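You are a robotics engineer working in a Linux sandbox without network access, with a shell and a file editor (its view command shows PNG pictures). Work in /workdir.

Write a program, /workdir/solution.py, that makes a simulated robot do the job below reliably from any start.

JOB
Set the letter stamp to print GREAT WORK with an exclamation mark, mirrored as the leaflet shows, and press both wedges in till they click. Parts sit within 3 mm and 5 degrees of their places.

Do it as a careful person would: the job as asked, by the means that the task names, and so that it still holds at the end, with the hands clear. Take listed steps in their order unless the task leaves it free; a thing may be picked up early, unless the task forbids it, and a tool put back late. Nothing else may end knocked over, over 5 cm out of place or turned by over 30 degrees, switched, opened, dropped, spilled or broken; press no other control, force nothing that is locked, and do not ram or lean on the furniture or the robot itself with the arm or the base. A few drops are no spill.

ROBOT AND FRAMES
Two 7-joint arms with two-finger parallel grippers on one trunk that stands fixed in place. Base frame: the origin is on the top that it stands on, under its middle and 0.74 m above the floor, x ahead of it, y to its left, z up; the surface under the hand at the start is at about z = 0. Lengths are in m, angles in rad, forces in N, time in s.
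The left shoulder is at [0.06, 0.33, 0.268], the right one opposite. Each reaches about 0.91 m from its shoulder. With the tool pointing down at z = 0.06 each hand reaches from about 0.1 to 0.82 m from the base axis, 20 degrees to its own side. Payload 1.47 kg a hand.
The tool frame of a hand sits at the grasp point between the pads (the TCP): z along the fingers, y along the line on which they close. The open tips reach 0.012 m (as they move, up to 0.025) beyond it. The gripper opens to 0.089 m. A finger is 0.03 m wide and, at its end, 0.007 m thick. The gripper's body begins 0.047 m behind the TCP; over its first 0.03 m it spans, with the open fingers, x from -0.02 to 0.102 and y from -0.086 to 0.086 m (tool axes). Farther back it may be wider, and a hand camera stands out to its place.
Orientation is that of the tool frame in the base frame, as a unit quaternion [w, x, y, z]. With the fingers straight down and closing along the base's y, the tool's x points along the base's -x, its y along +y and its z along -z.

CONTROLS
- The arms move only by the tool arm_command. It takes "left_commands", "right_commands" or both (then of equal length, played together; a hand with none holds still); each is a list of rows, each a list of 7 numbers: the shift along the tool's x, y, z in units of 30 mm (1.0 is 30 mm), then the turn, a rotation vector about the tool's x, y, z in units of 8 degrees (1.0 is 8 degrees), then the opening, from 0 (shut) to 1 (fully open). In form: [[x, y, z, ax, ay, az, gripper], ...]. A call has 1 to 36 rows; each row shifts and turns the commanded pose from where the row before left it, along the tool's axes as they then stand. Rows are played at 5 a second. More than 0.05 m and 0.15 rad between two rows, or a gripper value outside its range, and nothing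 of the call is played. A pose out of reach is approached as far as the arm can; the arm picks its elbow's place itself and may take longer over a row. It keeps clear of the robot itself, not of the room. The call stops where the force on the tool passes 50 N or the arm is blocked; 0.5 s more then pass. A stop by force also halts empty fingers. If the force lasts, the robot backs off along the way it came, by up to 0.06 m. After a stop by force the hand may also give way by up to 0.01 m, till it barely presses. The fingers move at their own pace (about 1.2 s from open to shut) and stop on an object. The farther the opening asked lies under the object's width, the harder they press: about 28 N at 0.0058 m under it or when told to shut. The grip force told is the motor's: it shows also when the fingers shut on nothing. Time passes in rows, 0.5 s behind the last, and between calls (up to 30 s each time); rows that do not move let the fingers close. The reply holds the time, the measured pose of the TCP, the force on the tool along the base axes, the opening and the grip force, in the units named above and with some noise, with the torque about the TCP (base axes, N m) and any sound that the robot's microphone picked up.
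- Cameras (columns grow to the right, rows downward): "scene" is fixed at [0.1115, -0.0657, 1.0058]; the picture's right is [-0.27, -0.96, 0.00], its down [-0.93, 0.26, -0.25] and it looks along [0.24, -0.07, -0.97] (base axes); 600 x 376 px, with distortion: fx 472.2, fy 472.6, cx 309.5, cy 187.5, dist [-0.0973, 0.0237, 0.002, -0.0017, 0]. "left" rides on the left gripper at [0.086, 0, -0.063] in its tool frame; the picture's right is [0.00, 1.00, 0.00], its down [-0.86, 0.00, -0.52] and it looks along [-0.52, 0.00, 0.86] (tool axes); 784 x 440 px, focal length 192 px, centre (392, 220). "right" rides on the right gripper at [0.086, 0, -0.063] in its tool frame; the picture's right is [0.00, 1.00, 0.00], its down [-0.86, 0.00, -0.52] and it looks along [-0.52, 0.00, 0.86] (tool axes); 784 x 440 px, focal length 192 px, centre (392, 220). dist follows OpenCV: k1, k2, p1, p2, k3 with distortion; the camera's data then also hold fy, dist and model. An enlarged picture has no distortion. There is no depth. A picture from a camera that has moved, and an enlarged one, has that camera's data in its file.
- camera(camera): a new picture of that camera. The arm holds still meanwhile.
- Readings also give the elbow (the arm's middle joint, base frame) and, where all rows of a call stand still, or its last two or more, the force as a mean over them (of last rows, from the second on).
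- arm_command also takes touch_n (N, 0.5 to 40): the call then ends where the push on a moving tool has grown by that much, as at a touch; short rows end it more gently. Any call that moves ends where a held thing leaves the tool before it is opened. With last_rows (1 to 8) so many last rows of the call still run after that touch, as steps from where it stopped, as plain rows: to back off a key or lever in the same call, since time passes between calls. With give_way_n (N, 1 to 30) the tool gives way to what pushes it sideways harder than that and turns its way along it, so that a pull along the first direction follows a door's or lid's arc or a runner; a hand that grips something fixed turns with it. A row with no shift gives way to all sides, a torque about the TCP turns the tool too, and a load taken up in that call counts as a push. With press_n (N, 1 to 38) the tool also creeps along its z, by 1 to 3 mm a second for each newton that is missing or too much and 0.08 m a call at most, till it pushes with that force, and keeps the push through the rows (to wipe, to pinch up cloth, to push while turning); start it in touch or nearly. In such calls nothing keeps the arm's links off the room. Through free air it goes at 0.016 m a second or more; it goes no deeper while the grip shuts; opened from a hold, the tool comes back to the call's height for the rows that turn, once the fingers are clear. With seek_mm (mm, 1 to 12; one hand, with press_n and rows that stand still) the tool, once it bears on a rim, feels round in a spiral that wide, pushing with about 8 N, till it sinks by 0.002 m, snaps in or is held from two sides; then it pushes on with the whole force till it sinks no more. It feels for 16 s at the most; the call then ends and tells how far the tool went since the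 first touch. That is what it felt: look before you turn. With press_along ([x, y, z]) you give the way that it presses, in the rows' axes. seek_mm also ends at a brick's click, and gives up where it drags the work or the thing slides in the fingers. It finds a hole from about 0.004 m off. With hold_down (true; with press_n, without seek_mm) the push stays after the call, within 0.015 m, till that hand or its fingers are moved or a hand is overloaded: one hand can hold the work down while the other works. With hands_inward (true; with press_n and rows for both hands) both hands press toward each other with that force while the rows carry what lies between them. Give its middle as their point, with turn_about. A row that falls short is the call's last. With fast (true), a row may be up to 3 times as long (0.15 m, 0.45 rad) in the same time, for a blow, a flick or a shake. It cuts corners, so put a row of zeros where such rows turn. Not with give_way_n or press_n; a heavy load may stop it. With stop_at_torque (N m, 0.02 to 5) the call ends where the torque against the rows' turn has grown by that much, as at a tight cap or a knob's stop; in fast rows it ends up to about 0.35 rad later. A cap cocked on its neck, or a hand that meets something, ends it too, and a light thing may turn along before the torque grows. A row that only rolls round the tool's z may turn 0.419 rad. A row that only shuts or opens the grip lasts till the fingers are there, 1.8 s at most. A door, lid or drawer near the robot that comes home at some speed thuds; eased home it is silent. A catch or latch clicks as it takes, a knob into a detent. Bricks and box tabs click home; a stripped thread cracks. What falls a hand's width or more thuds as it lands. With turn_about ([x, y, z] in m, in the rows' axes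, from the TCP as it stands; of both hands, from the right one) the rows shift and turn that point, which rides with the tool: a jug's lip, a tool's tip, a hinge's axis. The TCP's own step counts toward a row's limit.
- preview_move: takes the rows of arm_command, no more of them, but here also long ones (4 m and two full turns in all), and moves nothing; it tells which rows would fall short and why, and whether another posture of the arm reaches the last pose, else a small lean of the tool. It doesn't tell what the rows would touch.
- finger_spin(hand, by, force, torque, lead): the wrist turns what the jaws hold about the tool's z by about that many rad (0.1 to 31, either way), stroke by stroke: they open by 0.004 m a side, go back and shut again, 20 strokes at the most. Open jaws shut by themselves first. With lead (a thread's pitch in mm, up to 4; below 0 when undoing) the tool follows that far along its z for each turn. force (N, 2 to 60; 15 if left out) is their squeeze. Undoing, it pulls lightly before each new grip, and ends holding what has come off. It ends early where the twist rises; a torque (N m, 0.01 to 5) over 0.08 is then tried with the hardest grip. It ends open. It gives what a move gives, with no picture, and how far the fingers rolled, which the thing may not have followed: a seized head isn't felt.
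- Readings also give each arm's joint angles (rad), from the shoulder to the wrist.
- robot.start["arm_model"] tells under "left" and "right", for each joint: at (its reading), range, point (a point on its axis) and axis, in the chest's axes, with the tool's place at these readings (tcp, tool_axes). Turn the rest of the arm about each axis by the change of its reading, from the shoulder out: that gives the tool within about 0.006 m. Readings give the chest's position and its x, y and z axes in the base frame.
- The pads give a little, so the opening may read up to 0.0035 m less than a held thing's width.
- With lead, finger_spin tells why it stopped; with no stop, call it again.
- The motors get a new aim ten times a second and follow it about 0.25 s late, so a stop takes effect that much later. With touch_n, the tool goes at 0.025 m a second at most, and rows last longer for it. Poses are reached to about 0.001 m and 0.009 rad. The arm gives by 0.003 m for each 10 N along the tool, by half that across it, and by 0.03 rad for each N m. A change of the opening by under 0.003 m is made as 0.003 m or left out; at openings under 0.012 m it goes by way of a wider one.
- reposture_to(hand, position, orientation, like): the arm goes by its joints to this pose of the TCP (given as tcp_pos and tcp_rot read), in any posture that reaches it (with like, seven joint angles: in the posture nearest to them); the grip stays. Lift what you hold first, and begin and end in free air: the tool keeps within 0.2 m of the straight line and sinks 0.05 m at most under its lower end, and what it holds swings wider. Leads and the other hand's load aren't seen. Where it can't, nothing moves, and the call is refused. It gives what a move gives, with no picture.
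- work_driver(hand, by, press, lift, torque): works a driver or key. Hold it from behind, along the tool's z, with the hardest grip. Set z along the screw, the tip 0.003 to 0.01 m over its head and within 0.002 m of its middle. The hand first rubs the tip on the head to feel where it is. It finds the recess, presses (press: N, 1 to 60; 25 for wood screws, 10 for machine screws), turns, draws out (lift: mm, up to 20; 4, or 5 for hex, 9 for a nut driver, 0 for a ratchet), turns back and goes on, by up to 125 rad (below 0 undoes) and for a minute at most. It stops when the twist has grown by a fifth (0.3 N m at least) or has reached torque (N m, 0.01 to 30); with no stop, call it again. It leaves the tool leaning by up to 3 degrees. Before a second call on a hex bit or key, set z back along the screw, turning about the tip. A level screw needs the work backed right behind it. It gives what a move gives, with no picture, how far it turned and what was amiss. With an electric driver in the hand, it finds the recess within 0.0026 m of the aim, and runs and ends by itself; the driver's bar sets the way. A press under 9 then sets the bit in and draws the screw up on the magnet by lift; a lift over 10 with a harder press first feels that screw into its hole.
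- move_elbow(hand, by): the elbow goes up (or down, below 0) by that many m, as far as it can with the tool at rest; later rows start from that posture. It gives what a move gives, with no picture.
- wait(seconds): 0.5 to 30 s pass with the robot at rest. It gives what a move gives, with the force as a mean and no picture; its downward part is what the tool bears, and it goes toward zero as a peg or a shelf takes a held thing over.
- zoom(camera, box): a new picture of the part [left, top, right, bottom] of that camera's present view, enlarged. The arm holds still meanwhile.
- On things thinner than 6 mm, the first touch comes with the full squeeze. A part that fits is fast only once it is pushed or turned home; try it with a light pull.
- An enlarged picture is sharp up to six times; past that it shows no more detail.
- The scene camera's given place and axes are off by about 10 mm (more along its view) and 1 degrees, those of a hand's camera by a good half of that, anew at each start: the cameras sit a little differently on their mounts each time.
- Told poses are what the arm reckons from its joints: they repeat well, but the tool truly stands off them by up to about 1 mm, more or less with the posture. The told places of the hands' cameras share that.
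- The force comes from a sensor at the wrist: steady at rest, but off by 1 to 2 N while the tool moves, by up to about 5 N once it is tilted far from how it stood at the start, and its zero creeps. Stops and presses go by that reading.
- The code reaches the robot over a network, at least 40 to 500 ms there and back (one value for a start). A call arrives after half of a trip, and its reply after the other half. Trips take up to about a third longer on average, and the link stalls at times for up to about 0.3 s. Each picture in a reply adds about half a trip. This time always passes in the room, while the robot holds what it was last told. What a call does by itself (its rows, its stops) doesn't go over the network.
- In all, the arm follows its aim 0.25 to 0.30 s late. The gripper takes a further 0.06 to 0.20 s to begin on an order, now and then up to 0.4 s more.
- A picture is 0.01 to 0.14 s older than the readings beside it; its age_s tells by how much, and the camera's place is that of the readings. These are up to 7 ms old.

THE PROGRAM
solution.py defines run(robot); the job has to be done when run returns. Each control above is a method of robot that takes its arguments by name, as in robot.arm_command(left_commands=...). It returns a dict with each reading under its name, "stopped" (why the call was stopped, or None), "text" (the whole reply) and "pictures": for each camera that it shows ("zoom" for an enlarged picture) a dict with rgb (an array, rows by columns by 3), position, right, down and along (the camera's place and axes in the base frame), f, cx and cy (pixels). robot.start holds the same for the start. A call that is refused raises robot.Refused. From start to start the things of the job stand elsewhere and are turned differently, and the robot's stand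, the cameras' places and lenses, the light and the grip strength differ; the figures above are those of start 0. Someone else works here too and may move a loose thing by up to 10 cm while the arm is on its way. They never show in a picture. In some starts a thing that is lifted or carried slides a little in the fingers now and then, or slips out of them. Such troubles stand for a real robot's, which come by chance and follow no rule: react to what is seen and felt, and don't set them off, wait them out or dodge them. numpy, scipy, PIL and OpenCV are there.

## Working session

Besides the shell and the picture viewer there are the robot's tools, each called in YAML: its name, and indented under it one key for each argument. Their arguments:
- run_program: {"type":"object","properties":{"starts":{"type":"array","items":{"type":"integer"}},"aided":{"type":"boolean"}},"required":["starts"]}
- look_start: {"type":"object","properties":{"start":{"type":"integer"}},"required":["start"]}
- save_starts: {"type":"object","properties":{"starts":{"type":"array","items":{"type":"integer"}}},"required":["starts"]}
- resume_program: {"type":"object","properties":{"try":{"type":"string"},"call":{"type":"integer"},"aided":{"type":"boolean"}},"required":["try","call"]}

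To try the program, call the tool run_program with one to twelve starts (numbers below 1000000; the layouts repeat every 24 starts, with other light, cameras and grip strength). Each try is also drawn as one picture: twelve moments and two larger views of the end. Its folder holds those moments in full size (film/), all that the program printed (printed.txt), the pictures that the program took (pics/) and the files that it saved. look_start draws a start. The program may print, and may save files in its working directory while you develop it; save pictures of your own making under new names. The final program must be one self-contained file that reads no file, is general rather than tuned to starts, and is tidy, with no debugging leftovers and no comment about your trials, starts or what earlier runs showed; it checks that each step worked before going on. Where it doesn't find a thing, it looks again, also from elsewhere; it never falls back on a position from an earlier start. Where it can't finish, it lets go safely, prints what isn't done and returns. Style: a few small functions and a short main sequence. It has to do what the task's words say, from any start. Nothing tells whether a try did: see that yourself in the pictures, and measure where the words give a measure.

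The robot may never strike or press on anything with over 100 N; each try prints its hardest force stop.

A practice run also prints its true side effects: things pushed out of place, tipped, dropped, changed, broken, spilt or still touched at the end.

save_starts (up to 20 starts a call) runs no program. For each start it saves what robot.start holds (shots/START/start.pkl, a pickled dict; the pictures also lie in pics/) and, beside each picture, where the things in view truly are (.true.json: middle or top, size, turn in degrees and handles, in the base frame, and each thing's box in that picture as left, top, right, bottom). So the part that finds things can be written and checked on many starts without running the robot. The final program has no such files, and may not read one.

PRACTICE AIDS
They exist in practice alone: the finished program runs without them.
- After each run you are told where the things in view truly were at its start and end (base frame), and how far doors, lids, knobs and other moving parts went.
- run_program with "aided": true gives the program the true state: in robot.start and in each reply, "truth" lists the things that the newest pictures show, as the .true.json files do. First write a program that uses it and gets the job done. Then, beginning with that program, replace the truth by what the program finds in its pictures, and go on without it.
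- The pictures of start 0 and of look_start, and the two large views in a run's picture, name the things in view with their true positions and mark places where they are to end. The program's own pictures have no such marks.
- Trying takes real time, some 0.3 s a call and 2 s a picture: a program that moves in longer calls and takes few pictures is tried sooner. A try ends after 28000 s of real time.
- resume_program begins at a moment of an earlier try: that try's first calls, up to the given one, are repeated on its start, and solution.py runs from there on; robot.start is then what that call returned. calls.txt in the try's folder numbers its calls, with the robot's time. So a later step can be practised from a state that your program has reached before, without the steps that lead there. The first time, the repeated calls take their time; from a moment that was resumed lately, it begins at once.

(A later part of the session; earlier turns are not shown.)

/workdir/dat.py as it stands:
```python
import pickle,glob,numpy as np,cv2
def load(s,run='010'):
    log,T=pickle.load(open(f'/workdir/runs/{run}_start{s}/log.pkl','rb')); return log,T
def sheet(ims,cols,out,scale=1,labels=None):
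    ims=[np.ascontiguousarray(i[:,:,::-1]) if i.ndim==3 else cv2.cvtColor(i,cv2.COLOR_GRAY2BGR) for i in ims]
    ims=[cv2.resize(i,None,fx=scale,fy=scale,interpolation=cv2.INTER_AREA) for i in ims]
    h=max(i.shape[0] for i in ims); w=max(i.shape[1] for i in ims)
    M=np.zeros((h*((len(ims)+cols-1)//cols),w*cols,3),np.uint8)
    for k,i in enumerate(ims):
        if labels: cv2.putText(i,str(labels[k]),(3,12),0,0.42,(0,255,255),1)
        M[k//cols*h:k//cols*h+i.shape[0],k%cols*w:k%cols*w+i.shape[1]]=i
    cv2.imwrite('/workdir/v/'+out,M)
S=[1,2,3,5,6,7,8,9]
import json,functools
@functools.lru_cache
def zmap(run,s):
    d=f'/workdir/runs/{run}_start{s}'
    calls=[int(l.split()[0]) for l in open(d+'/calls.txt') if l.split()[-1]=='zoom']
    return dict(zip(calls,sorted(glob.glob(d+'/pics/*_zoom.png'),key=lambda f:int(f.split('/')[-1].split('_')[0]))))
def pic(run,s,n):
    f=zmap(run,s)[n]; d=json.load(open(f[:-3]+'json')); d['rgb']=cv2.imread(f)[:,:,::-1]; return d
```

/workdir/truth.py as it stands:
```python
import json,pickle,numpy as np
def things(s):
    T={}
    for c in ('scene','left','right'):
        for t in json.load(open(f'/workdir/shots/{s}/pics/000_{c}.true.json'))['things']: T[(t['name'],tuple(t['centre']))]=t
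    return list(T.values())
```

```bash
cd /workdir && cat src/d_vision.py; cat src/x_debug.py; cat mk.sh lg.sh
```

```text
# ------------------------------------------------------------------------------------------ seeing

def told_pose(picture):
    axes = Rotation.from_matrix(np.transpose([picture['right'], picture['down'], picture['along']]))
    return compose(axes, 1000 * np.array(picture['position']))


class View:
    """A picture of the hand's camera, with the camera's pose and the hand in front of it."""

    def __init__(self, picture, mount, lens, opening):
        self.told = told_pose(picture)
        self.camera, self.tool = self.told @ mount, self.told @ inv(lens)
        self.focal, self.centre = picture['f'], np.array([picture['cx'], picture['cy']]) - 0.5
        self.image = cv2.GaussianBlur(picture['rgb'].astype(np.float32), (0, 0), 0.8)
        self.hand = [(self.tool @ pose(*ball[:3]), ball[3], 0) for ball in hand_balls(opening)[:-5]]

    def project(self, points, camera=None):
        camera = self.camera if camera is None else camera
        local = (points - place_of(camera)) @ camera[:3, :3]
        return self.centre + self.focal * local[..., :2] / np.maximum(local[..., 2:], 5)

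    def on_level(self, pixel, z):
        """The point at height z that shows at this pixel."""
        ray = self.camera[:3, :3] @ [*(pixel - self.centre) / self.focal, 1]
        return place_of(self.camera) + ray * (z - self.camera[2, 3]) / min(ray[2], -1e-3)

    def scale(self, point):
        """Pixels per mm at this point."""
        return self.focal / max((point - place_of(self.camera)) @ self.camera[:3, 2], 5)

    def clear_of(self, boxes):
        """A picture that is 1 where neither the hand nor one of the boxes shows."""
        mask = np.ones(self.image.shape[:2], np.float32)
        for where, half, padding in [*self.hand, *boxes]:
            corners = self.project(apply(where, CUBE * (half + padding)))
            cv2.fillConvexPoly(mask, cv2.convexHull(corners.astype(np.int32)), 0)
        return mask


class Eye:
    """The right hand's camera.  lens is its told pose on the tool, mount the way that it truly sits off that."""

    def __init__(self, arm):
        picture = arm.robot.start['pictures']['right']
        self.arm, self.lens, self.mount, self.lenses = arm, inv(arm.tool) @ told_pose(picture), np.eye(4), []
        self.focal, self.size = picture['f'], np.array(picture['rgb'].shape[1::-1])

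    def facing(self, target, yaw, pitch, distance):
        """The stop from which the camera looks at the target."""
        camera = tool_pose([0, 0, 0, yaw, pitch]) @ self.lens
        return stop_of(tool_pose([*target - distance * camera[:3, 2] - place_of(camera), yaw, pitch]))

    def enlarge(self, pixel, zoom):
        half = self.size / 2 / zoom
        pixel = np.clip(pixel, half + 0.01, self.size - half - 0.01)
        picture = self.arm.robot.zoom(camera='right', box=[*pixel - half, *pixel + half])['pictures']['zoom']
        self.lenses.append(inv(self.arm.tool) @ told_pose(picture))
        lenses = np.array(self.lenses)
        self.lens = compose(Rotation.from_matrix(lenses[:, :3, :3]).mean(), np.median(place_of(lenses), 0))
        return View(picture, self.mount, self.lens, self.arm.width)

    def look(self, target, zoom):
        local = apply(inv(self.arm.tool @ self.lens @ self.mount), [target])[0]
        return self.enlarge(self.size / 2 + self.focal * local[:2] / max(local[2], 5), zoom)

    def overlook(self):
        """A wide picture of what lies in front of the fingers."""
        return self.enlarge(self.size * (0.5, 0.335), 5 / 3)


def sample(image, pixels, border=cv2.BORDER_CONSTANT):
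    return cv2.remap(image, pixels.astype(np.float32), None, cv2.INTER_LINEAR, borderMode=border)


def find_oblong(views, kind, area, hidden, slack, lift=0):
    """Search an area for the four top edges of the frame or the bar; slack allows for unsure views."""
    length, width, height = SIZES[kind]
    cell, middle = 2, np.array([330, -180])
    grid = np.stack(np.meshgrid(*[np.arange(-560, 560, cell)] * 2), -1)
    level = np.dstack([grid + middle, np.full(grid.shape[:2], height + lift)])
    flats = []
    for view in views:
        pixels = view.project(level)
        grey = np.maximum(sample(view.image, pixels).mean(2), (kind == 'bar') * np.median(view.image) / 2)
        shade = cv2.GaussianBlur(np.log(grey + 15), (0, 0), 0.6)
        seen = cv2.erode(sample(view.clear_of(hidden), pixels) * inside(level, area), np.ones((7, 7))) > 0.99
        flats.append(np.dstack([*np.clip(np.gradient(shade), -0.12, 0.12)[::-1] * seen, seen]).astype(np.float32))
    best = (-1, None)
    for yaw in np.arange(-180, 0, 2.0):
        turn = pose(yaw=yaw)[:2, :2]
        pixels = (grid @ turn.T + 560) / cell
        sums = np.zeros((4,) + grid.shape[:2], np.float32)
        for flat in flats:
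            turned = sample(flat, pixels)
            for axis, span in enumerate([(1, int(width / cell) | 1), (int(length / cell) | 1, 1)]):
                slope = np.abs(cv2.blur(turned[..., :2] @ turn[:, axis].astype(np.float32), span))
                sums[axis] += cv2.dilate(slope, np.ones((slack, slack)))
                sums[axis + 2] += cv2.blur(turned[..., 2], span)
        ends, flanks = sums[:2] / (sums[2:] + 0.5)
        along, across = round(length / 2 / cell), round(width / 2 / cell)
        flanks = np.roll(flanks, across, 0) * np.roll(flanks, -across, 0)
        beyond = np.maximum(np.roll(flanks, 2 * along, 1), np.roll(flanks, -2 * along, 1))
        score = np.maximum(flanks - beyond, 0) * np.sqrt(np.roll(ends, along, 1) * np.roll(ends, -along, 1))
        peak = np.unravel_index(score.argmax(), score.shape)
        if score[peak] > best[0]:
            best = score[peak], resting(kind, *turn @ grid[peak] + middle, pose(yaw=yaw))
    return best[1].moved(pose(z=lift)), best[0] ** (1 / 3)


def find_leaflet(views, near):
    """The pose of the leaflet's foot, from the pattern of its drawings."""
    spots = np.stack(np.meshgrid(np.arange(-195, 200, 13), np.arange(10, 260, 13), [0]), -1).reshape(-1, 3)
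    pattern = sum(dark * np.clip(np.min((45, 27) - np.abs(spots[:, :2] - (u, v)), 1) / 10, 0, 1)
                  for u, v, dark in DRAWINGS)
    for step, turn, steps in ((12, 5, 12), (4, 2, 4), (1.5, 0.5, 4)):
        x, y, yaw = np.meshgrid(*[np.arange(-steps, steps + 1)] * 2, np.arange(-5, 6))
        poses = near @ pose(step * x.ravel(), step * y.ravel(), 0, turn * yaw.ravel())
        points, scores, weights = apply(poses @ SHEET, spots).astype(np.float32), 0, 0
        for view in views:
            shade = np.log(view.image.mean(2) + 15)
            shade = cv2.GaussianBlur(shade, (0, 0), 25) - cv2.GaussianBlur(shade, (0, 0), 2.5)
            shade, seen = np.moveaxis(sample(np.dstack([shade, view.clear_of([])]), view.project(points)), -1, 0)
            count = seen.sum(1, keepdims=True) + 1
            a, b = (seen * (v - (seen * v).sum(1, keepdims=True) / count) for v in (shade, pattern))
            scores += count[:, 0] * (a * b).sum(1) / np.sqrt((a * a).sum(1) * (b * b).sum(1) + 1e-3)
            weights += count[:, 0]
        near = poses[np.argmax(scores / (weights + 100))]
    return near


def edge_points(thing, view, outline_only=False):
    """Points on those edges of a thing that face the camera, and the edges' directions, in its own axes."""
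    eye = apply(inv(thing.pose), [place_of(view.camera)])[0]
    points, directions, spacing = [], [], {'frame': 2.5, 'bar': 5}.get(thing.kind, 1.2)
    for start, end, *faces in edges_of(thing.kind, thing.upright):
        length = np.linalg.norm(end - start)
        if sum(face @ (eye - start) > 0 for face in faces) in ((1,) if outline_only else (1, 2)):
            count = max(round(length / spacing), 14 if thing.kind == 'bar' else 1)
            points += [start + (end - start) * (k + 1) / (count + 1) for k in range(count)]
            directions += [(end - start) / length] * count
    return np.array(points), np.array(directions)


def match_edges(thing, view, mask, reach):
    """Look across the thing's edges, up to reach mm, for the edges in the picture."""
    points, directions = edge_points(thing, view, outline_only=reach > 3)
    pixels = view.project(apply(thing.pose, points))
    along = view.project(apply(thing.pose, points + directions)) - pixels
    along /= np.linalg.norm(along, axis=1, keepdims=True) + 1e-9
    across, span = along[:, ::-1] * (1, -1), max(round(reach * view.scale(thing.place)), 2)
    offsets = np.arange(-span - 2, span + 3)
    lines = pixels[:, None] + offsets[:, None] * across[:, None]
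    strip = np.mean([sample(view.image, lines + k * along[:, None]) for k in (-2, 0, 2)], 0)
    slopes = np.linalg.norm(strip[:, 2:] - strip[:, :-2], axis=2)
    best = (slopes * np.exp(-0.5 * (offsets[1:-1] / span) ** 2))[:, 1:-1].argmax(1) + 1
    before, peak, after = (slopes[np.arange(len(best)), best + k] for k in (-1, 0, 1))
    shift = offsets[best + 1] + np.clip(0.5 * (after - before) / np.maximum(2 * peak - before - after, 1e-6), -1, 1)
    seen = sample(mask, lines).min(1) > 0.99
    found = (peak >= np.maximum(before, after)) & (peak > 3.5)
    return points[seen], (pixels + shift[:, None] * across)[seen], across[seen], found[seen]


def fit(thing, views, spread, hidden=(), reaches=(2.5, 1.2, 0.7), axes=np.eye(4)):
    """Move the thing till its edges lie on those in the pictures; gives the share that then do.

    spread tells how far it may move: along and about the axes, as (x, y, z, yaw, pitch, roll).
    With twelve numbers, the camera's place on the hand is found with it.
    """
    spread = np.r_[spread, np.zeros(6)][:12]
    free, pivot = np.flatnonzero(spread), compose(Rotation.from_matrix(axes[:3, :3]), thing.place)
    local, cameras = inv(pivot) @ thing.pose, [view.camera for view in views]
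    masks, change = [view.clear_of(hidden) for view in views], np.zeros(12)

    def misses(change):
        where, mount = pivot @ pose(*change[:6]) @ local, pose(*change[6:])
        return np.concatenate([((view.project(apply(where, points), camera @ mount) - pixels) * across).sum(1)
                               / view.scale(thing.place)
                               for view, camera, (points, pixels, across, _) in zip(views, cameras, matches)])

    for reach in reaches:
        matches = [match_edges(thing, view, mask, reach) for view, mask in zip(views, masks)]
        found = np.concatenate([match[3] for match in matches])
        for _ in range(5):
            miss = misses(change)
            slopes = np.stack([misses(change + 0.01 * np.eye(12)[k]) - miss for k in free], 1) / 0.01
            weighted = slopes.T * found / reach ** 2 / (1 + (miss / (0.1 + reach / 6)) ** 2)
            change[free] -= np.linalg.solve(weighted @ slopes + np.diag(spread[free] ** -2.0),
                                            weighted @ miss + change[free] / spread[free] ** 2)
        thing.pose = pivot @ pose(*change[:6]) @ local
        for view, camera in zip(views, cameras):
            view.camera = camera @ pose(*change[6:])
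    good = found & (np.abs(misses(change)) < 0.35)
    if thing.kind == 'bar':       # one of its flanks alone is any straight edge: both have to fit
        eyes = apply(inv(thing.pose), [place_of(view.camera) for view in views])
        left = np.concatenate([np.cross(match[0], eye)[:, 0] > 0 for match, eye in zip(matches, eyes)])
        return np.sqrt(np.prod([good[side].sum() / (side.sum() + 5) for side in (left, ~left)]))
    return good.sum() / (len(good) + 10)


# ---- development only
import pickle as _pk, time as _tm, traceback as _tb, sys as _sys
_LOG = open('log.txt', 'w'); _N = [0]; _T = [0.0]; _B = []; _SEED = [0]; _TRUTH = {}
np.set_printoptions(precision=2, suppress=True, linewidth=220)
def _log(*a):
    print(f'[{_N[0]} t{_T[0]:.0f}]', *a, file=_LOG, flush=True)
def _six(T):
    return np.r_[T[:3, 3], Rotation.from_matrix(T[:3, :3]).as_euler('ZYX', degrees=True)]
class _Spy:
    def __init__(s, r): s.r, s.start, s.Refused = r, r.start, r.Refused
    def __getattr__(s, name):
        def call(**k):
            _N[0] += 1
            try: rep = getattr(s.r, name)(**k)
            except Exception as e:
                _log('REFUSED', name, e); raise
            if 'right_tcp_pos' in rep:
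                _T[0] = rep['t']
                o = {a: b for a, b in k.items() if not a.endswith('commands') and a not in ('position', 'orientation', 'like')}
                snd = [l for l in rep['text'].split('\n') if any(w in l.lower() for w in ('click', 'sound', 'thud', 'heard', 'seek', 'felt', 'short'))]
                _log('  ', name[:4], len(k.get('right_commands', [])), o or '', stop_of(read_tool(rep)), 'w%.1f' % (1000 * rep['right_width']), 'F', np.array(rep['right_contact_force']), 'M', np.array(rep['right_moment']), rep['stopped'] or '', *snd)
            elif name == 'preview_move' and 'fall short' in rep['text']: _log('  preview', rep['text'][:300].replace('\n', ' '))
            if rep.get('truth'): _TRUTH['now'] = rep['truth']
            if 'heard' in rep['text'] and 'text' not in _TRUTH: _TRUTH['text'] = 1; _log('TEXT', repr(rep['text'][-300:]), list(rep))
            return rep
        return call
def _near_truth(thing):
    ts = [t for t in _TRUTH.get('now', []) if (t['name'] == 'letter frame') == (thing.kind == 'frame')]
    if not ts: return ''
    t = min(ts, key=lambda t: np.linalg.norm(1000 * np.array(t['centre']) - thing.place))
    return f"TRUE {t['name']} {1000 * np.array(t['centre'])} yaw {t['yaw']} tilt {t.get('tilt')}"
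def _draw(view, things, tag, hidden=()):
    im = np.clip(view.image * 200 / np.percentile(view.image, 97), 0, 255).astype(np.uint8)
    m = view.clear_of(hidden); im[m < .5] = (im[m < .5] * 0.8 + np.array([0, 0, 35])).astype(np.uint8)
    for t in things:
        for q in view.project(apply(t.pose, edge_points(t, view)[0])): cv2.circle(im, (int(round(q[0])), int(round(q[1]))), 1, (0, 255, 0), -1)
    cv2.imwrite(f'o{_N[0]:04d}_{tag}.jpg', im[:, :, ::-1], [1, 85])
def _wrap(name, after):
    f = globals()[name]
    def g(*a, **k):
        t0 = _tm.process_time(); r = f(*a, **k); after(r, _tm.process_time() - t0, *a, **k); return r
    globals()[name] = g
def _bf(r, dt, thing, starts, views, spread, hidden=(), *a):
    _log('best_fit', thing.kind, len(starts), _six(r[0].pose), 'moved', _six(inv(starts[0]) @ r[0].pose), 'q%.2f' % r[1], _near_truth(r[0]))
    if _B and thing.kind == 'frame': _log('  told-aim', _six(inv(tool_pose(_B[0].arm.aim)) @ views[0].tool))
    _draw(views[0], [r[0]], 'fit' + thing.kind.replace('!', 'X'), hidden)
def _rc(r, dt, views, near, *a, **k):
    view = views[0]
    _log('recognise', near, r and (r.kind, _six(r.pose)), _near_truth(r) if r else '')
    _draw(view, [r] if r else [], 'rec')
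_wrap('best_fit', _bf); _wrap('recognise', _rc)
import warnings; warnings.simplefilter('ignore')
_wrap('plan', lambda r, dt, arm, goals, *a, **k: _log('plan', len(goals), '%.1fs' % dt, None if r is None else r[1][-1], '' if r is None else r[1][0][:2]))
_wrap('find_oblong', lambda r, dt, *a, **k: _log('oblong', r[0].kind, _six(r[0].pose), '%.3f' % r[1]))
_wrap('find_leaflet', lambda r, dt, *a, **k: _log('leaflet', _six(r)))
def _enter(name):
    f = globals()[name]
    def g(bench, *a, **k):
        _B[:] = [bench]
        _log('>>', name, *[x.kind for x in a if isinstance(x, Thing)])
        if name == 'install':
            _pk.dump(dict(mount=bench.eye.mount, frame=bench.frame.pose, leaflet=bench.leaflet, loose=[(p.kind, p.pose) for p in bench.loose], done=len(bench.seated), n=_N[0]), open(f'state{len(bench.seated):02d}.pkl', 'wb'))
            if not bench.seated: _log('mount', _six(bench.eye.mount), 'frame', _six(bench.frame.pose))
        try: return f(bench, *a, **k)
        except Trouble as e:
            _log('TROUBLE in', name, e); raise
    globals()[name] = g
for _n in ('install', 'pick', 'fetch', 'take', 'put_down', 'set_in_frame', 'press_wedge', 'is_in_place'): _enter(_n)
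def _fallen(r, dt, views, *a, **k):
    _log('FALLEN', '%.1fs' % dt, len(views), r and (type(r).__name__, r.kind, _six(r.pose), getattr(r, 'top', '')), _near_truth(r) if r else '')
    for i, v in enumerate(views): _draw(v, [r] if r else [], f'fallen{i}')
    b = _B[0]
    _pk.dump(dict(views=[dict(image=v.image.astype(np.uint8), camera=v.camera, told=v.told, tool=v.tool, focal=v.focal, centre=v.centre, hand=v.hand) for v in views], args=a, frame=b.frame.pose, seated=len(b.seated), truth=_TRUTH.get('now')), open(f'fallen{_N[0]:04d}.pkl', 'wb'))
_wrap('fallen_block', _fallen); _wrap('fallen_bar', _fallen)
_wrap('stray_middle', lambda r, dt, views, near, *a: _log('stray_middle', near, '->', r))
_run = run
def run(robot):
    t0 = _tm.time()
    _SEED[0] = int(robot.start['pictures']['scene']['rgb'].sum())
    try: _run(_Spy(robot))
    except Exception:
        _log(_tb.format_exc()); print(_tb.format_exc()[-600:])
    print('calls', _N[0], 't', _T[0], 'real', round(_tm.time() - t0))
#!/bin/bash
cd /workdir; ./build.sh src/[a-h]_*.py "$@"
#!/bin/bash
# usage: lg.sh run start fromcall tocall
awk -v a=$3 -v b=$4 '{n=substr($1,2)+0} n>=a && n<=b' runs/$1_start$2/log.txt | sed 's/stopped in row/STOP/; s/(right hand): //; s/the force on the tool changed by as much as was asked.*/touch/; s/  */ /g; s/\[ /[/g; s/np.float32//g; s/array//g' | cut -c1-${5:-210}
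```

```bash
cd /workdir && awk '{printf "%s:%s:%s ", $1, $2, substr($4,1,3)} NR%14==0{print ""}' runs/025_start108/calls.txt | sed -n 12,36p; ls runs/025_start108/pics | wc -l; ls runs/025_start108/pics | sed -n '150,240p' | grep png | tr '\n' ' '
```

```text
155:255.1:arm 156:255.3:zoo 157:257.4:arm 158:259.5:arm 159:261.3:arm 160:262.7:arm 161:262.9:pre 162:267.9:arm 163:268.2:zoo 164:268.6:zoo 165:270.7:arm 166:272.3:arm 167:273.5:arm 168:274.9:arm 
169:276.9:arm 170:278.2:arm 171:279.8:arm 172:281.2:arm 173:281.4:zoo 174:281.8:pre 175:284.0:arm 176:285.1:rep 177:285.5:pre 178:288.8:arm 179:289.0:zoo 180:292.0:arm 181:294.1:arm 182:295.9:arm 
183:297.3:arm 184:297.6:pre 185:300.7:arm 186:300.9:zoo 187:301.3:zoo 188:303.4:arm 189:305.4:arm 190:306.5:arm 191:307.9:arm 192:309.9:arm 193:311.3:arm 194:312.9:arm 195:314.3:arm 196:314.5:zoo 
197:314.9:pre 198:317.1:arm 199:318.3:rep 200:318.7:pre 201:318.9:pre 202:319.1:pre 203:319.3:pre 204:319.6:pre 205:319.8:pre 206:320.5:pre 207:320.7:pre 208:320.9:pre 209:321.2:pre 210:321.4:pre 
211:321.6:pre 212:321.9:pre 213:322.1:pre 214:322.3:pre 215:322.5:pre 216:325.8:arm 217:326.0:zoo 218:328.0:arm 219:330.2:arm 220:331.8:arm 221:333.1:arm 222:333.7:pre 223:335.5:arm 224:336.7:arm 
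225:337.1:pre 226:339.3:arm 227:339.5:zoo 228:340.0:pre 229:343.4:arm 230:343.6:zoo 231:344.1:pre 232:347.5:arm 233:347.7:zoo 234:348.1:pre 235:351.5:arm 236:351.8:zoo 237:355.8:pre 238:358.6:arm 
239:359.9:rep 240:360.6:pre 241:366.1:arm 242:366.4:zoo 243:368.4:arm 244:370.6:arm 245:372.4:arm 246:373.8:arm 247:374.5:pre 248:375.9:arm 249:377.7:arm 250:379.9:arm 251:381.7:arm 252:383.0:arm 
253:383.3:pre 254:386.1:arm 255:387.5:rep 256:388.2:pre 257:388.4:pre 258:388.6:pre 259:388.8:pre 260:392.2:arm 261:392.4:zoo 262:395.4:arm 263:397.6:arm 264:399.4:arm 265:400.7:arm 266:401.4:pre 
267:402.8:arm 268:404.6:arm 269:406.9:arm 270:408.5:arm 271:409.9:arm 272:410.2:pre 273:412.9:arm 274:413.9:rep 275:414.7:pre 276:414.9:pre 277:415.2:pre 278:415.4:pre 279:418.2:arm 280:418.4:zoo 
281:420.6:arm 282:422.8:arm 283:424.5:arm 284:425.9:arm 285:426.6:pre 286:428.0:arm 287:429.8:arm 288:432.0:arm 289:433.6:arm 290:435.0:arm 291:435.3:pre 292:438.1:arm 293:439.1:rep 294:439.8:pre 
295:439.9:pre 296:440.2:pre 297:440.4:pre 298:443.8:arm 299:444.0:zoo 300:446.1:arm 301:448.3:arm 302:451.0:arm 303:452.3:arm 304:453.0:pre 305:454.4:arm 306:456.1:arm 307:458.6:arm 308:459.8:arm 
309:461.3:arm 310:462.7:arm 311:463.0:pre 312:466.0:arm 313:466.9:rep 314:467.7:pre 315:467.9:pre 316:468.1:pre 317:468.3:pre 318:471.6:arm 319:471.9:zoo 320:474.8:arm 321:477.0:arm 322:478.8:arm 
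323:480.2:arm 324:480.9:pre 325:482.3:arm 326:484.1:arm 327:486.6:arm 328:487.7:arm 329:489.7:arm 330:491.1:arm 331:491.4:pre 332:494.2:arm 333:495.3:rep 334:496.0:pre 335:496.2:pre 336:496.5:pre 
337:496.7:pre 338:499.5:arm 339:499.7:zoo 340:501.8:arm 341:504.0:arm 342:505.8:arm 343:507.1:arm 344:507.9:pre 345:509.3:arm 346:511.0:arm 347:513.2:arm 348:514.8:arm 349:516.2:arm 350:516.5:pre 
351:519.3:arm 352:520.3:rep 353:523.1:rep 354:523.4:zoo 355:528.0:rep 356:528.2:zoo 357:530.7:pre 358:538.2:arm 359:538.5:zoo 360:539.0:pre 361:542.3:arm 362:542.5:zoo 363:543.0:pre 364:546.4:arm 
365:546.5:zoo 366:547.0:pre 367:550.4:arm 368:550.6:zoo 369:552.9:pre 370:555.0:arm 371:556.7:rep 372:557.7:rep 373:561.9:rep 374:562.1:zoo 375:562.5:zoo 376:563.3:zoo 377:564.1:zoo 378:569.8:rep 
379:570.0:zoo 380:570.3:zoo 381:571.7:zoo 382:573.0:zoo 383:574.3:zoo 384:575.6:zoo 385:579.3:rep 386:579.5:zoo 387:579.9:zoo 388:585.2:rep 389:585.4:zoo 390:587.6:pre 391:590.4:arm 392:590.6:zoo 
393:591.1:pre 394:594.4:arm 395:594.6:zoo 396:595.1:pre 397:598.4:arm 398:598.7:zoo 399:599.2:pre 400:602.6:arm 401:602.9:zoo 402:603.6:pre 403:611.2:arm 404:611.4:zoo 405:611.9:pre 406:615.2:arm 
407:615.5:zoo 408:615.9:pre 409:619.3:arm 410:619.5:zoo 411:620.0:pre 412:623.4:arm 413:623.6:zoo 414:627.3:pre 415:630.1:arm 416:631.7:rep 417:632.3:pre 418:632.5:pre 419:632.7:pre 420:632.9:pre 
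421:638.5:arm 422:638.7:zoo 423:640.8:arm 424:642.9:arm 425:644.5:arm 426:645.9:arm 427:646.6:pre 428:647.9:arm 429:649.7:arm 430:652.0:arm 431:653.2:arm 432:654.7:arm 433:656.1:arm 434:656.4:pre 
435:659.2:arm 436:660.7:rep 437:661.4:pre 438:661.6:pre 439:661.9:pre 440:662.1:pre 441:665.4:arm 442:665.6:zoo 443:668.5:arm 444:670.7:arm 445:672.5:arm 446:673.9:arm 447:674.6:pre 448:676.0:arm 
449:677.8:arm 450:680.1:arm 451:681.7:arm 452:683.1:arm 453:683.4:pre 454:686.1:arm 455:687.1:rep 456:687.8:pre 457:688.0:pre 458:688.2:pre 459:688.4:pre 460:691.8:arm 461:692.0:zoo 462:694.8:arm 
463:697.0:arm 464:698.5:arm 465:699.9:arm 466:700.6:pre 467:702.0:arm 468:703.8:arm 469:705.9:arm 470:707.5:arm 471:708.8:arm 472:709.1:pre 473:711.9:arm 474:712.9:rep 475:713.6:pre 476:713.8:pre 
477:714.0:pre 478:714.3:pre 479:717.6:arm 480:717.9:zoo 481:720.6:arm 482:722.8:arm 483:724.6:arm 484:726.0:arm 485:726.6:pre 486:728.0:arm 487:729.8:arm 488:732.0:arm 489:733.5:arm 490:734.9:arm 
491:735.2:pre 492:737.9:arm 493:738.9:rep 494:739.6:pre 495:739.8:pre 496:740.1:pre 497:740.4:pre 498:743.7:arm 499:744.0:zoo 500:746.9:arm 501:749.1:arm 502:750.8:arm 503:752.2:arm 504:752.9:pre 
332
423_zoom.png 424_zoom.png 425_zoom.png 426_zoom.png 427_zoom.png 428_zoom.png 430_zoom.png 432_zoom.png 434_zoom.png 437_zoom.png 440_zoom.png 443_zoom.png 446_zoom.png 450_zoom.png 453_zoom.png 456_zoom.png 459_zoom.png 468_zoom.png 489_zoom.png 509_zoom.png 529_zoom.png 548_zoom.png 568_zoom.png 588_zoom.png 609_zoom.png 625_zoom.png 627_zoom.png 630_zoom.png 633_zoom.png 636_zoom.png 639_zoom.png 645_zoom.png 646_zoom.png 647_zoom.png 648_zoom.png 651_zoom.png 652_zoom.png 653_zoom.png 654_zoom.png 655_zoom.png 656_zoom.png 658_zoom.png 659_zoom.png 661_zoom.png 664_zoom.png 667_zoom.png 
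```

```bash
cd /workdir && awk '{printf "%s:%s:%s ", $1, $2, substr($4,1,3)} NR%14==0{print ""}' runs/025_start116/calls.txt | sed -n 1,12p; ls runs/025_start116/pics | grep png | sed -n '20,60p' | tr '\n' ' '; ls; cat src/x_inject.py src/x_drop.py src/x_collect.py
```

```text
1:2.8:arm 2:6.2:rep 3:7.0:arm 4:9.8:rep 5:9.9:zoo 6:14.3:rep 7:14.3:zoo 8:17.6:pre 9:25.0:arm 10:25.1:zoo 11:25.3:pre 12:28.5:arm 13:28.6:zoo 14:28.8:pre 
15:32.0:arm 16:32.1:zoo 17:32.3:pre 18:35.5:arm 19:35.6:zoo 20:37.7:pre 21:39.7:arm 22:41.2:rep 23:42.1:rep 24:45.9:rep 25:46.0:zoo 26:46.1:zoo 27:46.8:zoo 28:47.5:zoo 
29:48.7:zoo 30:50.0:zoo 31:51.2:zoo 32:52.5:zoo 33:58.1:rep 34:58.2:zoo 35:58.3:zoo 36:59.7:zoo 37:60.9:zoo 38:62.1:zoo 39:63.3:zoo 40:66.9:rep 41:66.9:zoo 42:71.1:rep 
43:71.2:zoo 44:77.7:rep 45:77.8:pre 46:79.6:arm 47:79.7:zoo 48:81.5:arm 49:83.5:arm 50:84.9:arm 51:86.1:arm 52:86.3:pre 53:89.7:arm 54:90.7:arm 55:90.9:pre 56:94.7:arm 
57:94.8:zoo 58:95.0:pre 59:98.2:arm 60:98.3:zoo 61:98.5:pre 62:101.7:arm 63:101.8:zoo 64:102.0:pre 65:105.2:arm 66:105.2:zoo 67:111.6:pre 68:113.7:arm 69:114.6:rep 70:118.4:rep 
71:118.5:zoo 72:122.9:rep 73:123.0:zoo 74:125.5:rep 75:125.6:zoo 76:129.7:rep 77:129.8:zoo 78:135.2:pre 79:137.8:arm 80:137.8:zoo 81:138.1:pre 82:141.3:arm 83:141.3:zoo 84:141.6:pre 
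85:144.8:arm 86:144.9:zoo 87:145.1:pre 88:148.3:arm 89:148.3:zoo 90:153.7:pre 91:155.7:arm 92:156.6:rep 93:159.5:rep 94:159.6:zoo 95:159.7:zoo 96:160.8:zoo 97:161.9:zoo 98:163.1:zoo 
99:164.3:zoo 100:164.9:zoo 101:166.0:zoo 102:167.1:zoo 103:168.3:zoo 104:169.4:zoo 105:170.4:zoo 106:174.8:rep 107:174.9:zoo 108:175.0:zoo 109:175.6:zoo 110:178.9:rep 111:178.9:zoo 112:183.1:rep 
113:183.2:zoo 114:188.5:pre 115:191.1:arm 116:191.1:zoo 117:191.4:pre 118:194.6:arm 119:194.7:zoo 120:194.9:pre 121:198.1:arm 122:198.2:zoo 123:198.5:pre 124:201.7:arm 125:201.8:zoo 126:208.4:pre 
127:210.4:arm 128:211.2:rep 129:215.9:rep 130:216.0:zoo 131:216.2:zoo 132:216.8:zoo 133:217.9:zoo 134:219.0:zoo 135:220.2:zoo 136:225.9:rep 137:226.0:zoo 138:226.2:zoo 139:227.3:zoo 140:228.6:zoo 
141:229.8:zoo 142:230.9:zoo 143:232.1:zoo 144:232.7:zoo 145:236.4:rep 146:236.5:zoo 147:240.3:rep 148:240.3:zoo 149:244.9:pre 150:247.5:arm 151:247.6:zoo 152:247.8:pre 153:251.0:arm 154:251.1:zoo 
155:251.3:pre 156:254.5:arm 157:254.6:zoo 158:254.8:pre 159:258.0:arm 160:258.1:zoo 161:263.8:pre 162:271.2:arm 163:271.3:zoo 164:271.5:pre 165:274.7:arm 166:274.7:zoo 167:274.9:pre 168:278.2:arm 
044_zoom.png 045_zoom.png 046_zoom.png 047_zoom.png 050_zoom.png 053_zoom.png 058_zoom.png 070_zoom.png 074_zoom.png 078_zoom.png 081_zoom.png 088_zoom.png 090_zoom.png 093_zoom.png 095_zoom.png 099_zoom.png 1000_zoom.png 1001_zoom.png 1002_zoom.png 1004_zoom.png 1006_zoom.png 1009_zoom.png 1012_zoom.png 1015_zoom.png 1018_zoom.png 1023_zoom.png 1024_zoom.png 1025_zoom.png 1026_zoom.png 1027_zoom.png 1028_zoom.png 102_zoom.png 1030_zoom.png 1031_zoom.png 1032_zoom.png 1033_zoom.png 1035_zoom.png 1036_zoom.png 1037_zoom.png 1038_zoom.png 1040_zoom.png build.sh
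chk.py
dat.py
ed.py
glyph0.pkl
glyph1.pkl
he0.npy
kin.py
lg.sh
lib0.py
m0.txt
mk.sh
mock.py
mont.py
mounts.pkl
off.py
ov.py
pics
r21_0.pkl
r21_1.pkl
recdata.py
runs
shots
solution.py
src
start0
t1.py
t10.py
t11.py
t12.py
t13.py
t14.py
t15.py
t16.py
t17.py
t2.py
t20.py
t21.py
t22.py
t23.py
t24.py
t25.py
t26.py
t3.py
t30.py
t31.py
t32.py
t33.py
t34.py
t35.py
t4.py
t5.py
t6.py
t7.py
t8.py
t9.py
truth.py
v
vis0.py


_done = set()
_take0, _set0, _install0 = take, set_in_frame, install
def take(bench, part, stop, widths):
    if part.kind == 'bar' and 'bar' not in _done and abs(stop[4]) < 1:
        _done.add('bar'); by = pose(*(part.pose[:3, 0] * (45 if _SEED[0] % 2 else -40)))
        _log('INJECT off-centre grip')
        return _take0(bench, part.moved(by), stop_of(by @ tool_pose(stop)), widths)
    return _take0(bench, part, stop, widths)
def set_in_frame(bench, slot):
    _set0(bench, slot)
    if slot.kind in ('bar', 'R'):
        _log('INJECT stale frame'); bench.frame.pose = bench.frame.pose @ pose(2, 5, 0, 4)
def install(bench, slot):
    if len(bench.seated) >= 2: raise Trouble('enough')
    _install0(bench, slot)


# ---- development only: let a part fall over the frame
_DROPPED = set(); _sif = set_in_frame
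def set_in_frame(bench, slot):
    n = len(bench.seated); rng = np.random.default_rng(_SEED[0] + n)
    if n not in _DROPPED and rng.random() < (0.9 if n == 0 else 0.25):
        _DROPPED.add(n); arm = bench.arm
        off = pose(rng.uniform(-95, 95), rng.uniform(-55, 55), rng.uniform(0, 15), rng.uniform(-40, 40))
        goals = [stop_of(bench.frame.pose @ off @ pose(z=slot.place[2], yaw=t) @ inv(bench.held.pose)) for t in (0, 180)]
        choice = plan(arm, goals, 0, HOVER - FLOOR, np.r_[hand_balls(arm.width), load_balls(bench.held)], [*bench.fixed_boxes(), *bench.loose_boxes(1.5)])
        if choice is not None:
            carry(bench, *choice[1][:-1])
            _log('DROP', slot.kind, _six(off))
            arm.grip(arm.width + 8); arm.grip(0)
            if arm.width < 5:
                bench.held = None; bench.dropped = slot.kind
                _log('TROUBLE drop')
                raise Trouble('test drop of ' + slot.kind)
    _sif(bench, slot)

import pickle, time
CAM = compose(Rotation.from_matrix(np.array([[0,1,0],[-0.8567,0,-0.5158],[-0.5158,0,0.8567]]).T),[86,0,-63])
def looking(target,yaw,pitch,dist):
    T=tool_pose([0,0,0,yaw,pitch]); C=T@CAM
    T[:3,3]=np.array(target)-dist*C[:3,2]-C[:3,3]
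    return stop_of(T)
def zoom(robot,arm,P,k,tag,log):
    v=apply(np.linalg.inv(arm.tool@CAM),[P])[0]; u=np.array([392,220])+192.4*v[:2]/v[2]; h=np.array([392,220])/k
    u=np.clip(u,h,[784,440]-h)
    p=robot.zoom(camera='right',box=[*(u-h),*(u+h)])
    log.append((tag,p['pictures']['zoom'],arm.reply,p.get('truth')))
    return p
def run(robot):
    log=[]; t0=time.time()
    park_left_arm(robot); arm=Arm(robot)
    arm.move(raised(arm.aim,max(360-arm.aim[2],0)))
    truth={}
    def learn(p):
        for t in p.get('truth') or []: truth[(t['name'],tuple(t['centre']))]=t
    learn(robot.start)
    for i,(tg,yaw,pitch) in enumerate([((330,-360,0),-90,-25),((330,-180,0),0,-28),((320,-40,0),90,-25),((250,-190,0),170,-22)]):
        assert looking(tg,yaw,pitch,400)[2]>300; arm.jump(looking(tg,yaw,pitch,400)); print(np.round(arm.aim),arm.joints,arm.reply['t'],arm.reply['stopped'])
        p=robot.camera(camera='right'); log.append((f'wide{i}',p['pictures']['right'],arm.reply,p.get('truth'))); learn(p)
        p=robot.zoom(camera='right',box=[157,16,627,280]); log.append((f'mid{i}',p['pictures']['zoom'],arm.reply,p.get('truth'))); learn(p)
        c=place_of(arm.tool@CAM); n=0
        for t in list(truth.values()):
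            P=1000*np.array(t['centre']); v=apply(np.linalg.inv(arm.tool@CAM),[P])[0]
            if ('block' in t['name'] or 'wedge' in t['name'] or t['name']=='line bar') and np.hypot(*(P-c)[:2])<(420 if 'block' not in t['name'] else 300) and v[1]/v[2]<0.2 and (t.get('n',0)<1 or 'block' not in t['name']):
                t['n']=1; truth[(t['name'],tuple(t['centre']))]=t
                if (t['name'],tuple(t['centre'])) in done and 'block' in t['name']: continue
                done.add((t['name'],tuple(t['centre'])))
                zoom(robot,arm,P,4 if t['name']=='line bar' else 6,f"part{i}:{t['name']}:{P}",log)
    F=[1000*np.array(t['centre']) for t in truth.values() if t['name']=='letter frame'][0]
    arm.jump(stop_of(tool_pose([300,-150,280,-90,0])))
    for yaw,pitch,dist in((-90,0,190),(0,-25,200),(90,0,190),(160,10,220)):
        arm.move(looking(F,yaw,pitch,dist)); print(np.round(arm.aim),np.round(place_of(arm.tool)),arm.joints,arm.reply['t'],arm.reply['stopped'])
        zoom(robot,arm,F,2,f'cal{yaw}',log)
    arm.move(raised(arm.aim,150))
    pickle.dump((log,list(truth.values())),open('log.pkl','wb'))
    print('real',time.time()-t0)
done=set()
```

```bash
cd /workdir && cat mont.py off.py; cat mock.py | head -80; ls runs/025_start108/pics | grep png | sort -n | tr '\n' ' ' | sed 's/_zoom.png//g'; cat runs/025_start108/pics/468_zoom.json
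```

```text
import sys,cv2,numpy as np
out=sys.argv[1]; cols=int(sys.argv[2]); fs=sys.argv[3:]
ims=[]
for f in fs:
    im=cv2.imread(f)
    if im.shape[:2]!=(440,784):
        s=min(440/im.shape[0],784/im.shape[1]); im=cv2.resize(im,None,fx=s,fy=s)
        c=np.zeros((440,784,3),np.uint8); c[:im.shape[0],:im.shape[1]]=im[:440,:784]; im=c
    cv2.putText(im,'/'.join(f.split('/')[-3::2]),(5,15),0,0.5,(0,255,255),1); ims.append(im)
while len(ims)%cols: ims.append(np.zeros_like(ims[0]))
M=np.vstack([np.hstack(ims[i:i+cols]) for i in range(0,len(ims),cols)])
if M.shape[1]>2000: M=cv2.resize(M,None,fx=2000/M.shape[1],fy=2000/M.shape[1],interpolation=cv2.INTER_AREA)
cv2.imwrite(out,M)
import time
from dat import *
G={}
exec(''.join(open(f'/workdir/src/{f}.py').read() for f in('a_geometry','b_kit','c_arm','d_vision','e_parts')),globals())
np.set_printoptions(precision=2,suppress=True,linewidth=200)
LENS = compose(Rotation.from_matrix(np.array([[0,1,0],[-0.8567,0,-0.5158],[-0.5158,0,0.8567]]).T),[86,0,-63])
def views(log,pre,mount=np.eye(4),op=88.8): return [View(p,mount,LENS,op) for tag,p,_,_ in log if tag.startswith(pre)]
def tr(T,name): return [np.array([*np.array(t['centre'])*1000,t['yaw']]) for t in T if t['name']==name]
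def overlay(view,things,gain=1.3,hidden=()):
    im=np.clip(view.image*gain,0,255).astype(np.uint8)
    m=view.clear_of(hidden); im[m<.5]=(im[m<.5]*0.6+np.array([0,0,60])).astype(np.uint8)
    for t in things:
        p,_=edge_points(t,view)
        for q in view.project(apply(t.pose,p)): cv2.circle(im,(int(round(q[0])),int(round(q[1]))),0,(0,255,0),1)
    return im
def six(T): return np.r_[T[:3,3],Rotation.from_matrix(T[:3,:3]).as_euler('ZYX',degrees=True)]
import sys,pickle,time,glob
from truth import things
exec(''.join(open(f).read() for f in sorted(glob.glob('/workdir/src/[a-h]_*.py'))),globals())
np.set_printoptions(precision=1,suppress=True,linewidth=200)
class Fake:
    Refused=KeyError
    def __init__(s,n):
        s.start=pickle.load(open(f'shots/{n}/start.pkl','rb')); s.ch=Chain(s.start); s.q=np.array(s.start['right_joint angles']); s.T=read_tool(s.start); s.w=88.8; s.t=0; s.obj=0
    def rep(s):
        x,y,z,w=Rotation.from_matrix(s.T[:3,:3]).as_quat()
        return {'right_tcp_pos':s.T[:3,3]/1000,'right_tcp_rot':[w,x,y,z],'right_width':max(s.w,s.obj)/1000,'right_joint angles':s.q,'stopped':None,'text':'heard: snap'}
    def arm_command(s,right_commands=(),**k):
        for r in right_commands:
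            s.T=s.T@compose(Rotation.from_rotvec(np.array(r[3:6])*8,degrees=True),np.array(r[:3])*30); s.w=r[6]*88.8; s.t+=.2
            q,ok=s.ch.solve(s.q[None],s.T[None],4); s.q=q[0]
            if not ok[0]: s.bad+=1
        s.t+=.8
        return s.rep()
    bad=0
    def preview_move(s,**k): return {'text':''}
    def reposture_to(s,hand,position,orientation,like):
        s.q=np.array(like); w,x,y,z=orientation; s.T=compose(Rotation.from_quat([x,y,z,w]),np.array(position)*1000); s.t+=3; return s.rep()
def look_again(bench,part): return part
def check_hold(b): pass
def check_frame(b): pass
def is_in_place(b,s): return True
_take=take
def take(b,part,stop,widths):
    b.arm.robot.obj=np.mean(widths); LOG.append(f'{part.kind}{stop[4]:+.0f}'); _take(b,part,stop,widths)
_lg=let_go
def let_go(b,play):
    if play==PLAY: LOG.append(f'>{b.arm.aim[:2].round()}{b.arm.aim[4]:+.0f}')
    r=_lg(b,play); b.arm.robot.obj=0; return r
def setup(n):
    R=Fake(n); b=Bench(R); T=things(n)
    for t in T:
        x,y,z=np.array(t['centre'])*1000; nm=t['name']
        if nm=='letter frame': b.frame=resting('frame',x,y,pose(yaw=t['yaw']))
        elif nm=='letter stamp leaflet': b.leaflet=pose(x-94,y,0,-90)
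        elif nm=='line bar': b.loose.append(resting('bar',x,y,pose(yaw=t['yaw'])))
        elif nm=='locking wedge': b.loose.append(resting('wedge',x,y,pose(yaw=t['yaw']+180)@pose(pitch=90)))
        elif nm=='exclamation mark block': b.loose.append(resting('!',x,y,pose(yaw=t['yaw'])))
        elif nm.startswith('letter') and nm.endswith('block'): b.loose.append(resting(nm.split()[1].upper(),x,y,pose(yaw=t['yaw'])))
    if b.frame is None: b.frame=resting('frame',*{5:(335,-310),11:(335,-260),13:(285,-360),23:(335,-260)}[n],pose(yaw=-90))
    if b.leaflet is None: b.leaflet=pose(518,-346,0,-92) if n!=13 else pose(467,-360,0,-90)
    b.area=np.array([(TABLE[0, 0], b.frame.place[1] - RIGHT), b.frame.place[:2] + (BACK, LEFT)]); b.arm.jump([300,-150,300,0,0]); return R,b
if __name__=='__main__':
  for n in map(int,sys.argv[1:]):
    R,b=setup(n); LOG=[]; t0=time.time(); miss=b.missing()
    for k in miss: b.wanted.remove([w for w in b.wanted if w.kind==k][0])
    try:
        for slot in list(b.wanted): install(b,slot); b.wanted.remove(slot)
    except Trouble as e: print('FAIL',e)
    print(n,'missing',miss,' '.join(LOG),'bad',R.bad,'t',round(R.t),'cpu',round(time.time()-t0))
000_left.png 000_right.png 000_scene.png 006 009 014 017 021 024 032 033 034 035 036 037 038 042 043 044 045 046 048 049 052 054 059 069 070 081 088 096 097 108 115 123 124 134 141 149 150 160 166 185 193 194 204 211 218 219 229 251 262 265 268 271 278 298 318 339 360 381 397 399 402 405 408 412 418 419 420 421 423 424 425 426 427 428 430 432 434 437 440 443 446 450 453 456 459 468 489 509 529 548 568 588 609 625 627 630 633 636 639 645 646 647 648 651 652 653 654 655 656 658 659 661 664 667 670 673 676 679 683 686 695 715 736 755 776 795 815 834 851 853 856 859 862 865 871 872 873 874 876 877 878 879 880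 881 884 885 887 890 893 896 899 902 905 908 911 920 940 959 979 998 1017 1037 1056 {"position": [0.2217, 0.0498, 0.135], "right": [-0.8661, -0.4999, 0.0056], "down": [-0.4252, 0.7424, 0.5177], "along": [-0.2629, 0.446, -0.8556], "f": 769.8, "cx": 399.2, "cy": 135.2, "age_s": 0.048}
```

save_starts:
  starts: [108,116,107]

```text
shots/108: start.pkl, pics/000_scene.true.json, pics/000_right.true.json, pics/000_left.true.json
shots/116: start.pkl, pics/000_scene.true.json, pics/000_right.true.json, pics/000_left.true.json
shots/107: start.pkl, pics/000_scene.true.json, pics/000_right.true.json, pics/000_left.true.json
```

```bash
cd /workdir && cat build.sh; cat ed.py; awk '{printf "%s:%s:%s ", $1, $2, substr($4,1,3)} NR%14==0{print ""}' runs/025_start107/calls.txt | sed -n 26,42p; ls runs/025_start107/pics | grep png | sort -n | tr '\n' ' ' | sed 's/_zoom.png//g' | cut -c300-
```

```text
#!/bin/bash
# usage: build.sh file...   (concatenates into solution.py)
cd /workdir; cat "$@" > solution.py; python3 -c "import ast;ast.parse(open('solution.py').read())" && wc -l solution.py
def sub(f,*pairs):
    s=open(f'/workdir/src/{f}.py').read()
    for a,b in pairs:
        assert a in s,(f,a); s=s.replace(a,b)
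    open(f'/workdir/src/{f}.py','w').write(s)
def between(f,a,b,new):
    s=open(f'/workdir/src/{f}.py').read(); i=s.index(a); j=s.index(b,i) if b else len(s)
    open(f'/workdir/src/{f}.py','w').write(s[:i]+new+s[j:])
351:602.5:arm 352:604.2:arm 353:605.7:arm 354:606.1:pre 355:610.0:arm 356:610.4:zoo 357:611.0:zoo 358:614.9:arm 359:616.1:arm 360:618.0:arm 361:618.4:zoo 362:619.0:zoo 363:621.5:arm 364:622.8:arm 
365:624.8:arm 366:625.1:zoo 367:625.6:zoo 368:628.2:arm 369:629.5:arm 370:631.5:arm 371:631.8:zoo 372:632.3:zoo 373:634.9:arm 374:636.2:arm 375:638.1:arm 376:638.7:pre 377:641.0:arm 378:642.3:arm 
379:642.7:pre 380:644.4:arm 381:644.8:zoo 382:645.5:pre 383:648.9:arm 384:649.3:zoo 385:649.9:pre 386:653.4:arm 387:653.8:zoo 388:654.4:pre 389:657.9:arm 390:658.2:zoo 391:662.1:pre 392:669.8:arm 
393:670.2:zoo 394:670.8:pre 395:674.3:arm 396:674.7:zoo 397:675.3:pre 398:678.9:arm 399:679.3:zoo 400:679.9:pre 401:683.4:arm 402:683.7:zoo 403:687.6:pre 404:690.0:arm 405:691.6:rep 406:692.4:pre 
407:697.5:arm 408:697.8:zoo 409:698.9:pre 410:701.1:arm 411:702.6:rep 412:703.3:pre 413:707.2:arm 414:707.5:zoo 415:709.4:arm 416:711.9:arm 417:713.6:arm 418:715.1:arm 419:716.2:pre 420:719.7:arm 
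421:721.5:arm 422:724.2:arm 423:725.5:arm 424:727.2:arm 425:728.7:arm 426:729.1:pre 427:732.0:arm 428:733.1:rep 429:733.6:pre 430:735.7:arm 431:736.0:zoo 432:737.8:arm 433:740.1:arm 434:742.0:arm 
435:743.4:arm 436:743.9:pre 437:746.0:arm 438:746.4:zoo 439:746.9:zoo 440:750.8:arm 441:752.1:arm 442:754.0:arm 443:754.4:zoo 444:754.9:zoo 445:757.5:arm 446:758.8:arm 447:760.7:arm 448:761.0:zoo 
449:761.6:zoo 450:763.9:arm 451:765.2:arm 452:766.5:arm 453:768.1:arm 454:769.7:arm 455:771.1:arm 456:773.1:arm 457:773.5:zoo 458:774.0:zoo 459:776.5:arm 460:777.8:arm 461:779.7:arm 462:780.4:pre 
463:782.5:arm 464:784.4:arm 465:786.6:arm 466:787.8:arm 467:789.6:arm 468:791.1:arm 469:791.5:pre 470:793.8:arm 471:795.0:rep 472:795.5:pre 473:797.5:arm 474:797.9:zoo 475:799.7:arm 476:802.0:arm 
477:803.9:arm 478:805.4:arm 479:805.9:pre 480:808.0:arm 481:808.3:zoo 482:808.9:zoo 483:812.7:arm 484:814.0:arm 485:816.0:arm 486:816.4:zoo 487:817.0:zoo 488:819.5:arm 489:820.8:arm 490:822.7:arm 
491:823.0:zoo 492:823.7:zoo 493:827.2:arm 494:828.5:arm 495:830.4:arm 496:830.7:zoo 497:831.3:zoo 498:833.8:arm 499:835.1:arm 500:837.1:arm 501:837.7:pre 502:839.8:arm 503:841.7:arm 504:843.9:arm 
505:845.2:arm 506:846.9:arm 507:848.4:arm 508:848.8:pre 509:851.1:arm 510:852.3:rep 511:852.7:pre 512:854.9:arm 513:855.3:zoo 514:857.0:arm 515:859.2:arm 516:860.9:arm 517:862.6:arm 518:863.0:pre 
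519:865.1:arm 520:865.4:zoo 521:866.0:zoo 522:868.3:arm 523:870.0:arm 524:871.3:arm 525:872.8:arm 526:874.9:arm 527:876.6:arm 528:878.1:arm 529:878.5:zoo 530:880.6:arm 531:881.9:arm 532:884.2:arm 
533:885.7:arm 534:887.0:arm 535:889.4:arm 536:889.8:pre 537:892.1:arm 538:893.2:rep 539:893.9:pre 540:899.0:arm 541:899.4:zoo 542:901.1:arm 543:903.4:arm 544:905.3:arm 545:906.8:arm 546:907.9:pre 
547:911.2:arm 548:913.1:arm 549:915.4:arm 550:917.1:arm 551:918.7:arm 552:919.1:pre 553:922.1:arm 554:923.7:rep 555:924.1:pre 556:926.4:arm 557:926.7:zoo 558:928.4:arm 559:930.7:arm 560:932.6:arm 
561:934.1:arm 562:934.5:pre 563:940.2:arm 564:940.6:zoo 565:941.2:zoo 566:944.2:arm 567:946.3:arm 568:947.6:arm 569:949.1:arm 570:951.2:arm 571:952.9:arm 572:954.4:arm 573:954.7:zoo 574:956.8:arm 
575:958.1:arm 576:960.4:arm 577:961.9:arm 578:964.0:arm 579:964.4:pre 580:966.6:arm 581:967.8:rep 9 355 363 364 371 377 395 402 403 407 408 412 413 418 419 428 431 434 437 441 444 447 450 456 463 480 488 489 493 494 498 499 507 508 525 532 533 537 538 542 543 548 549 565 572 573 582 594 611 618 619 627 
```

```bash
cd /workdir && P=runs/025_start107/pics; python3 mont.py /tmp/m.png 3 $P/{377,395,402,403,418,419,480,488,489,533,565,573}_zoom.png
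```

```text
(no output)
```

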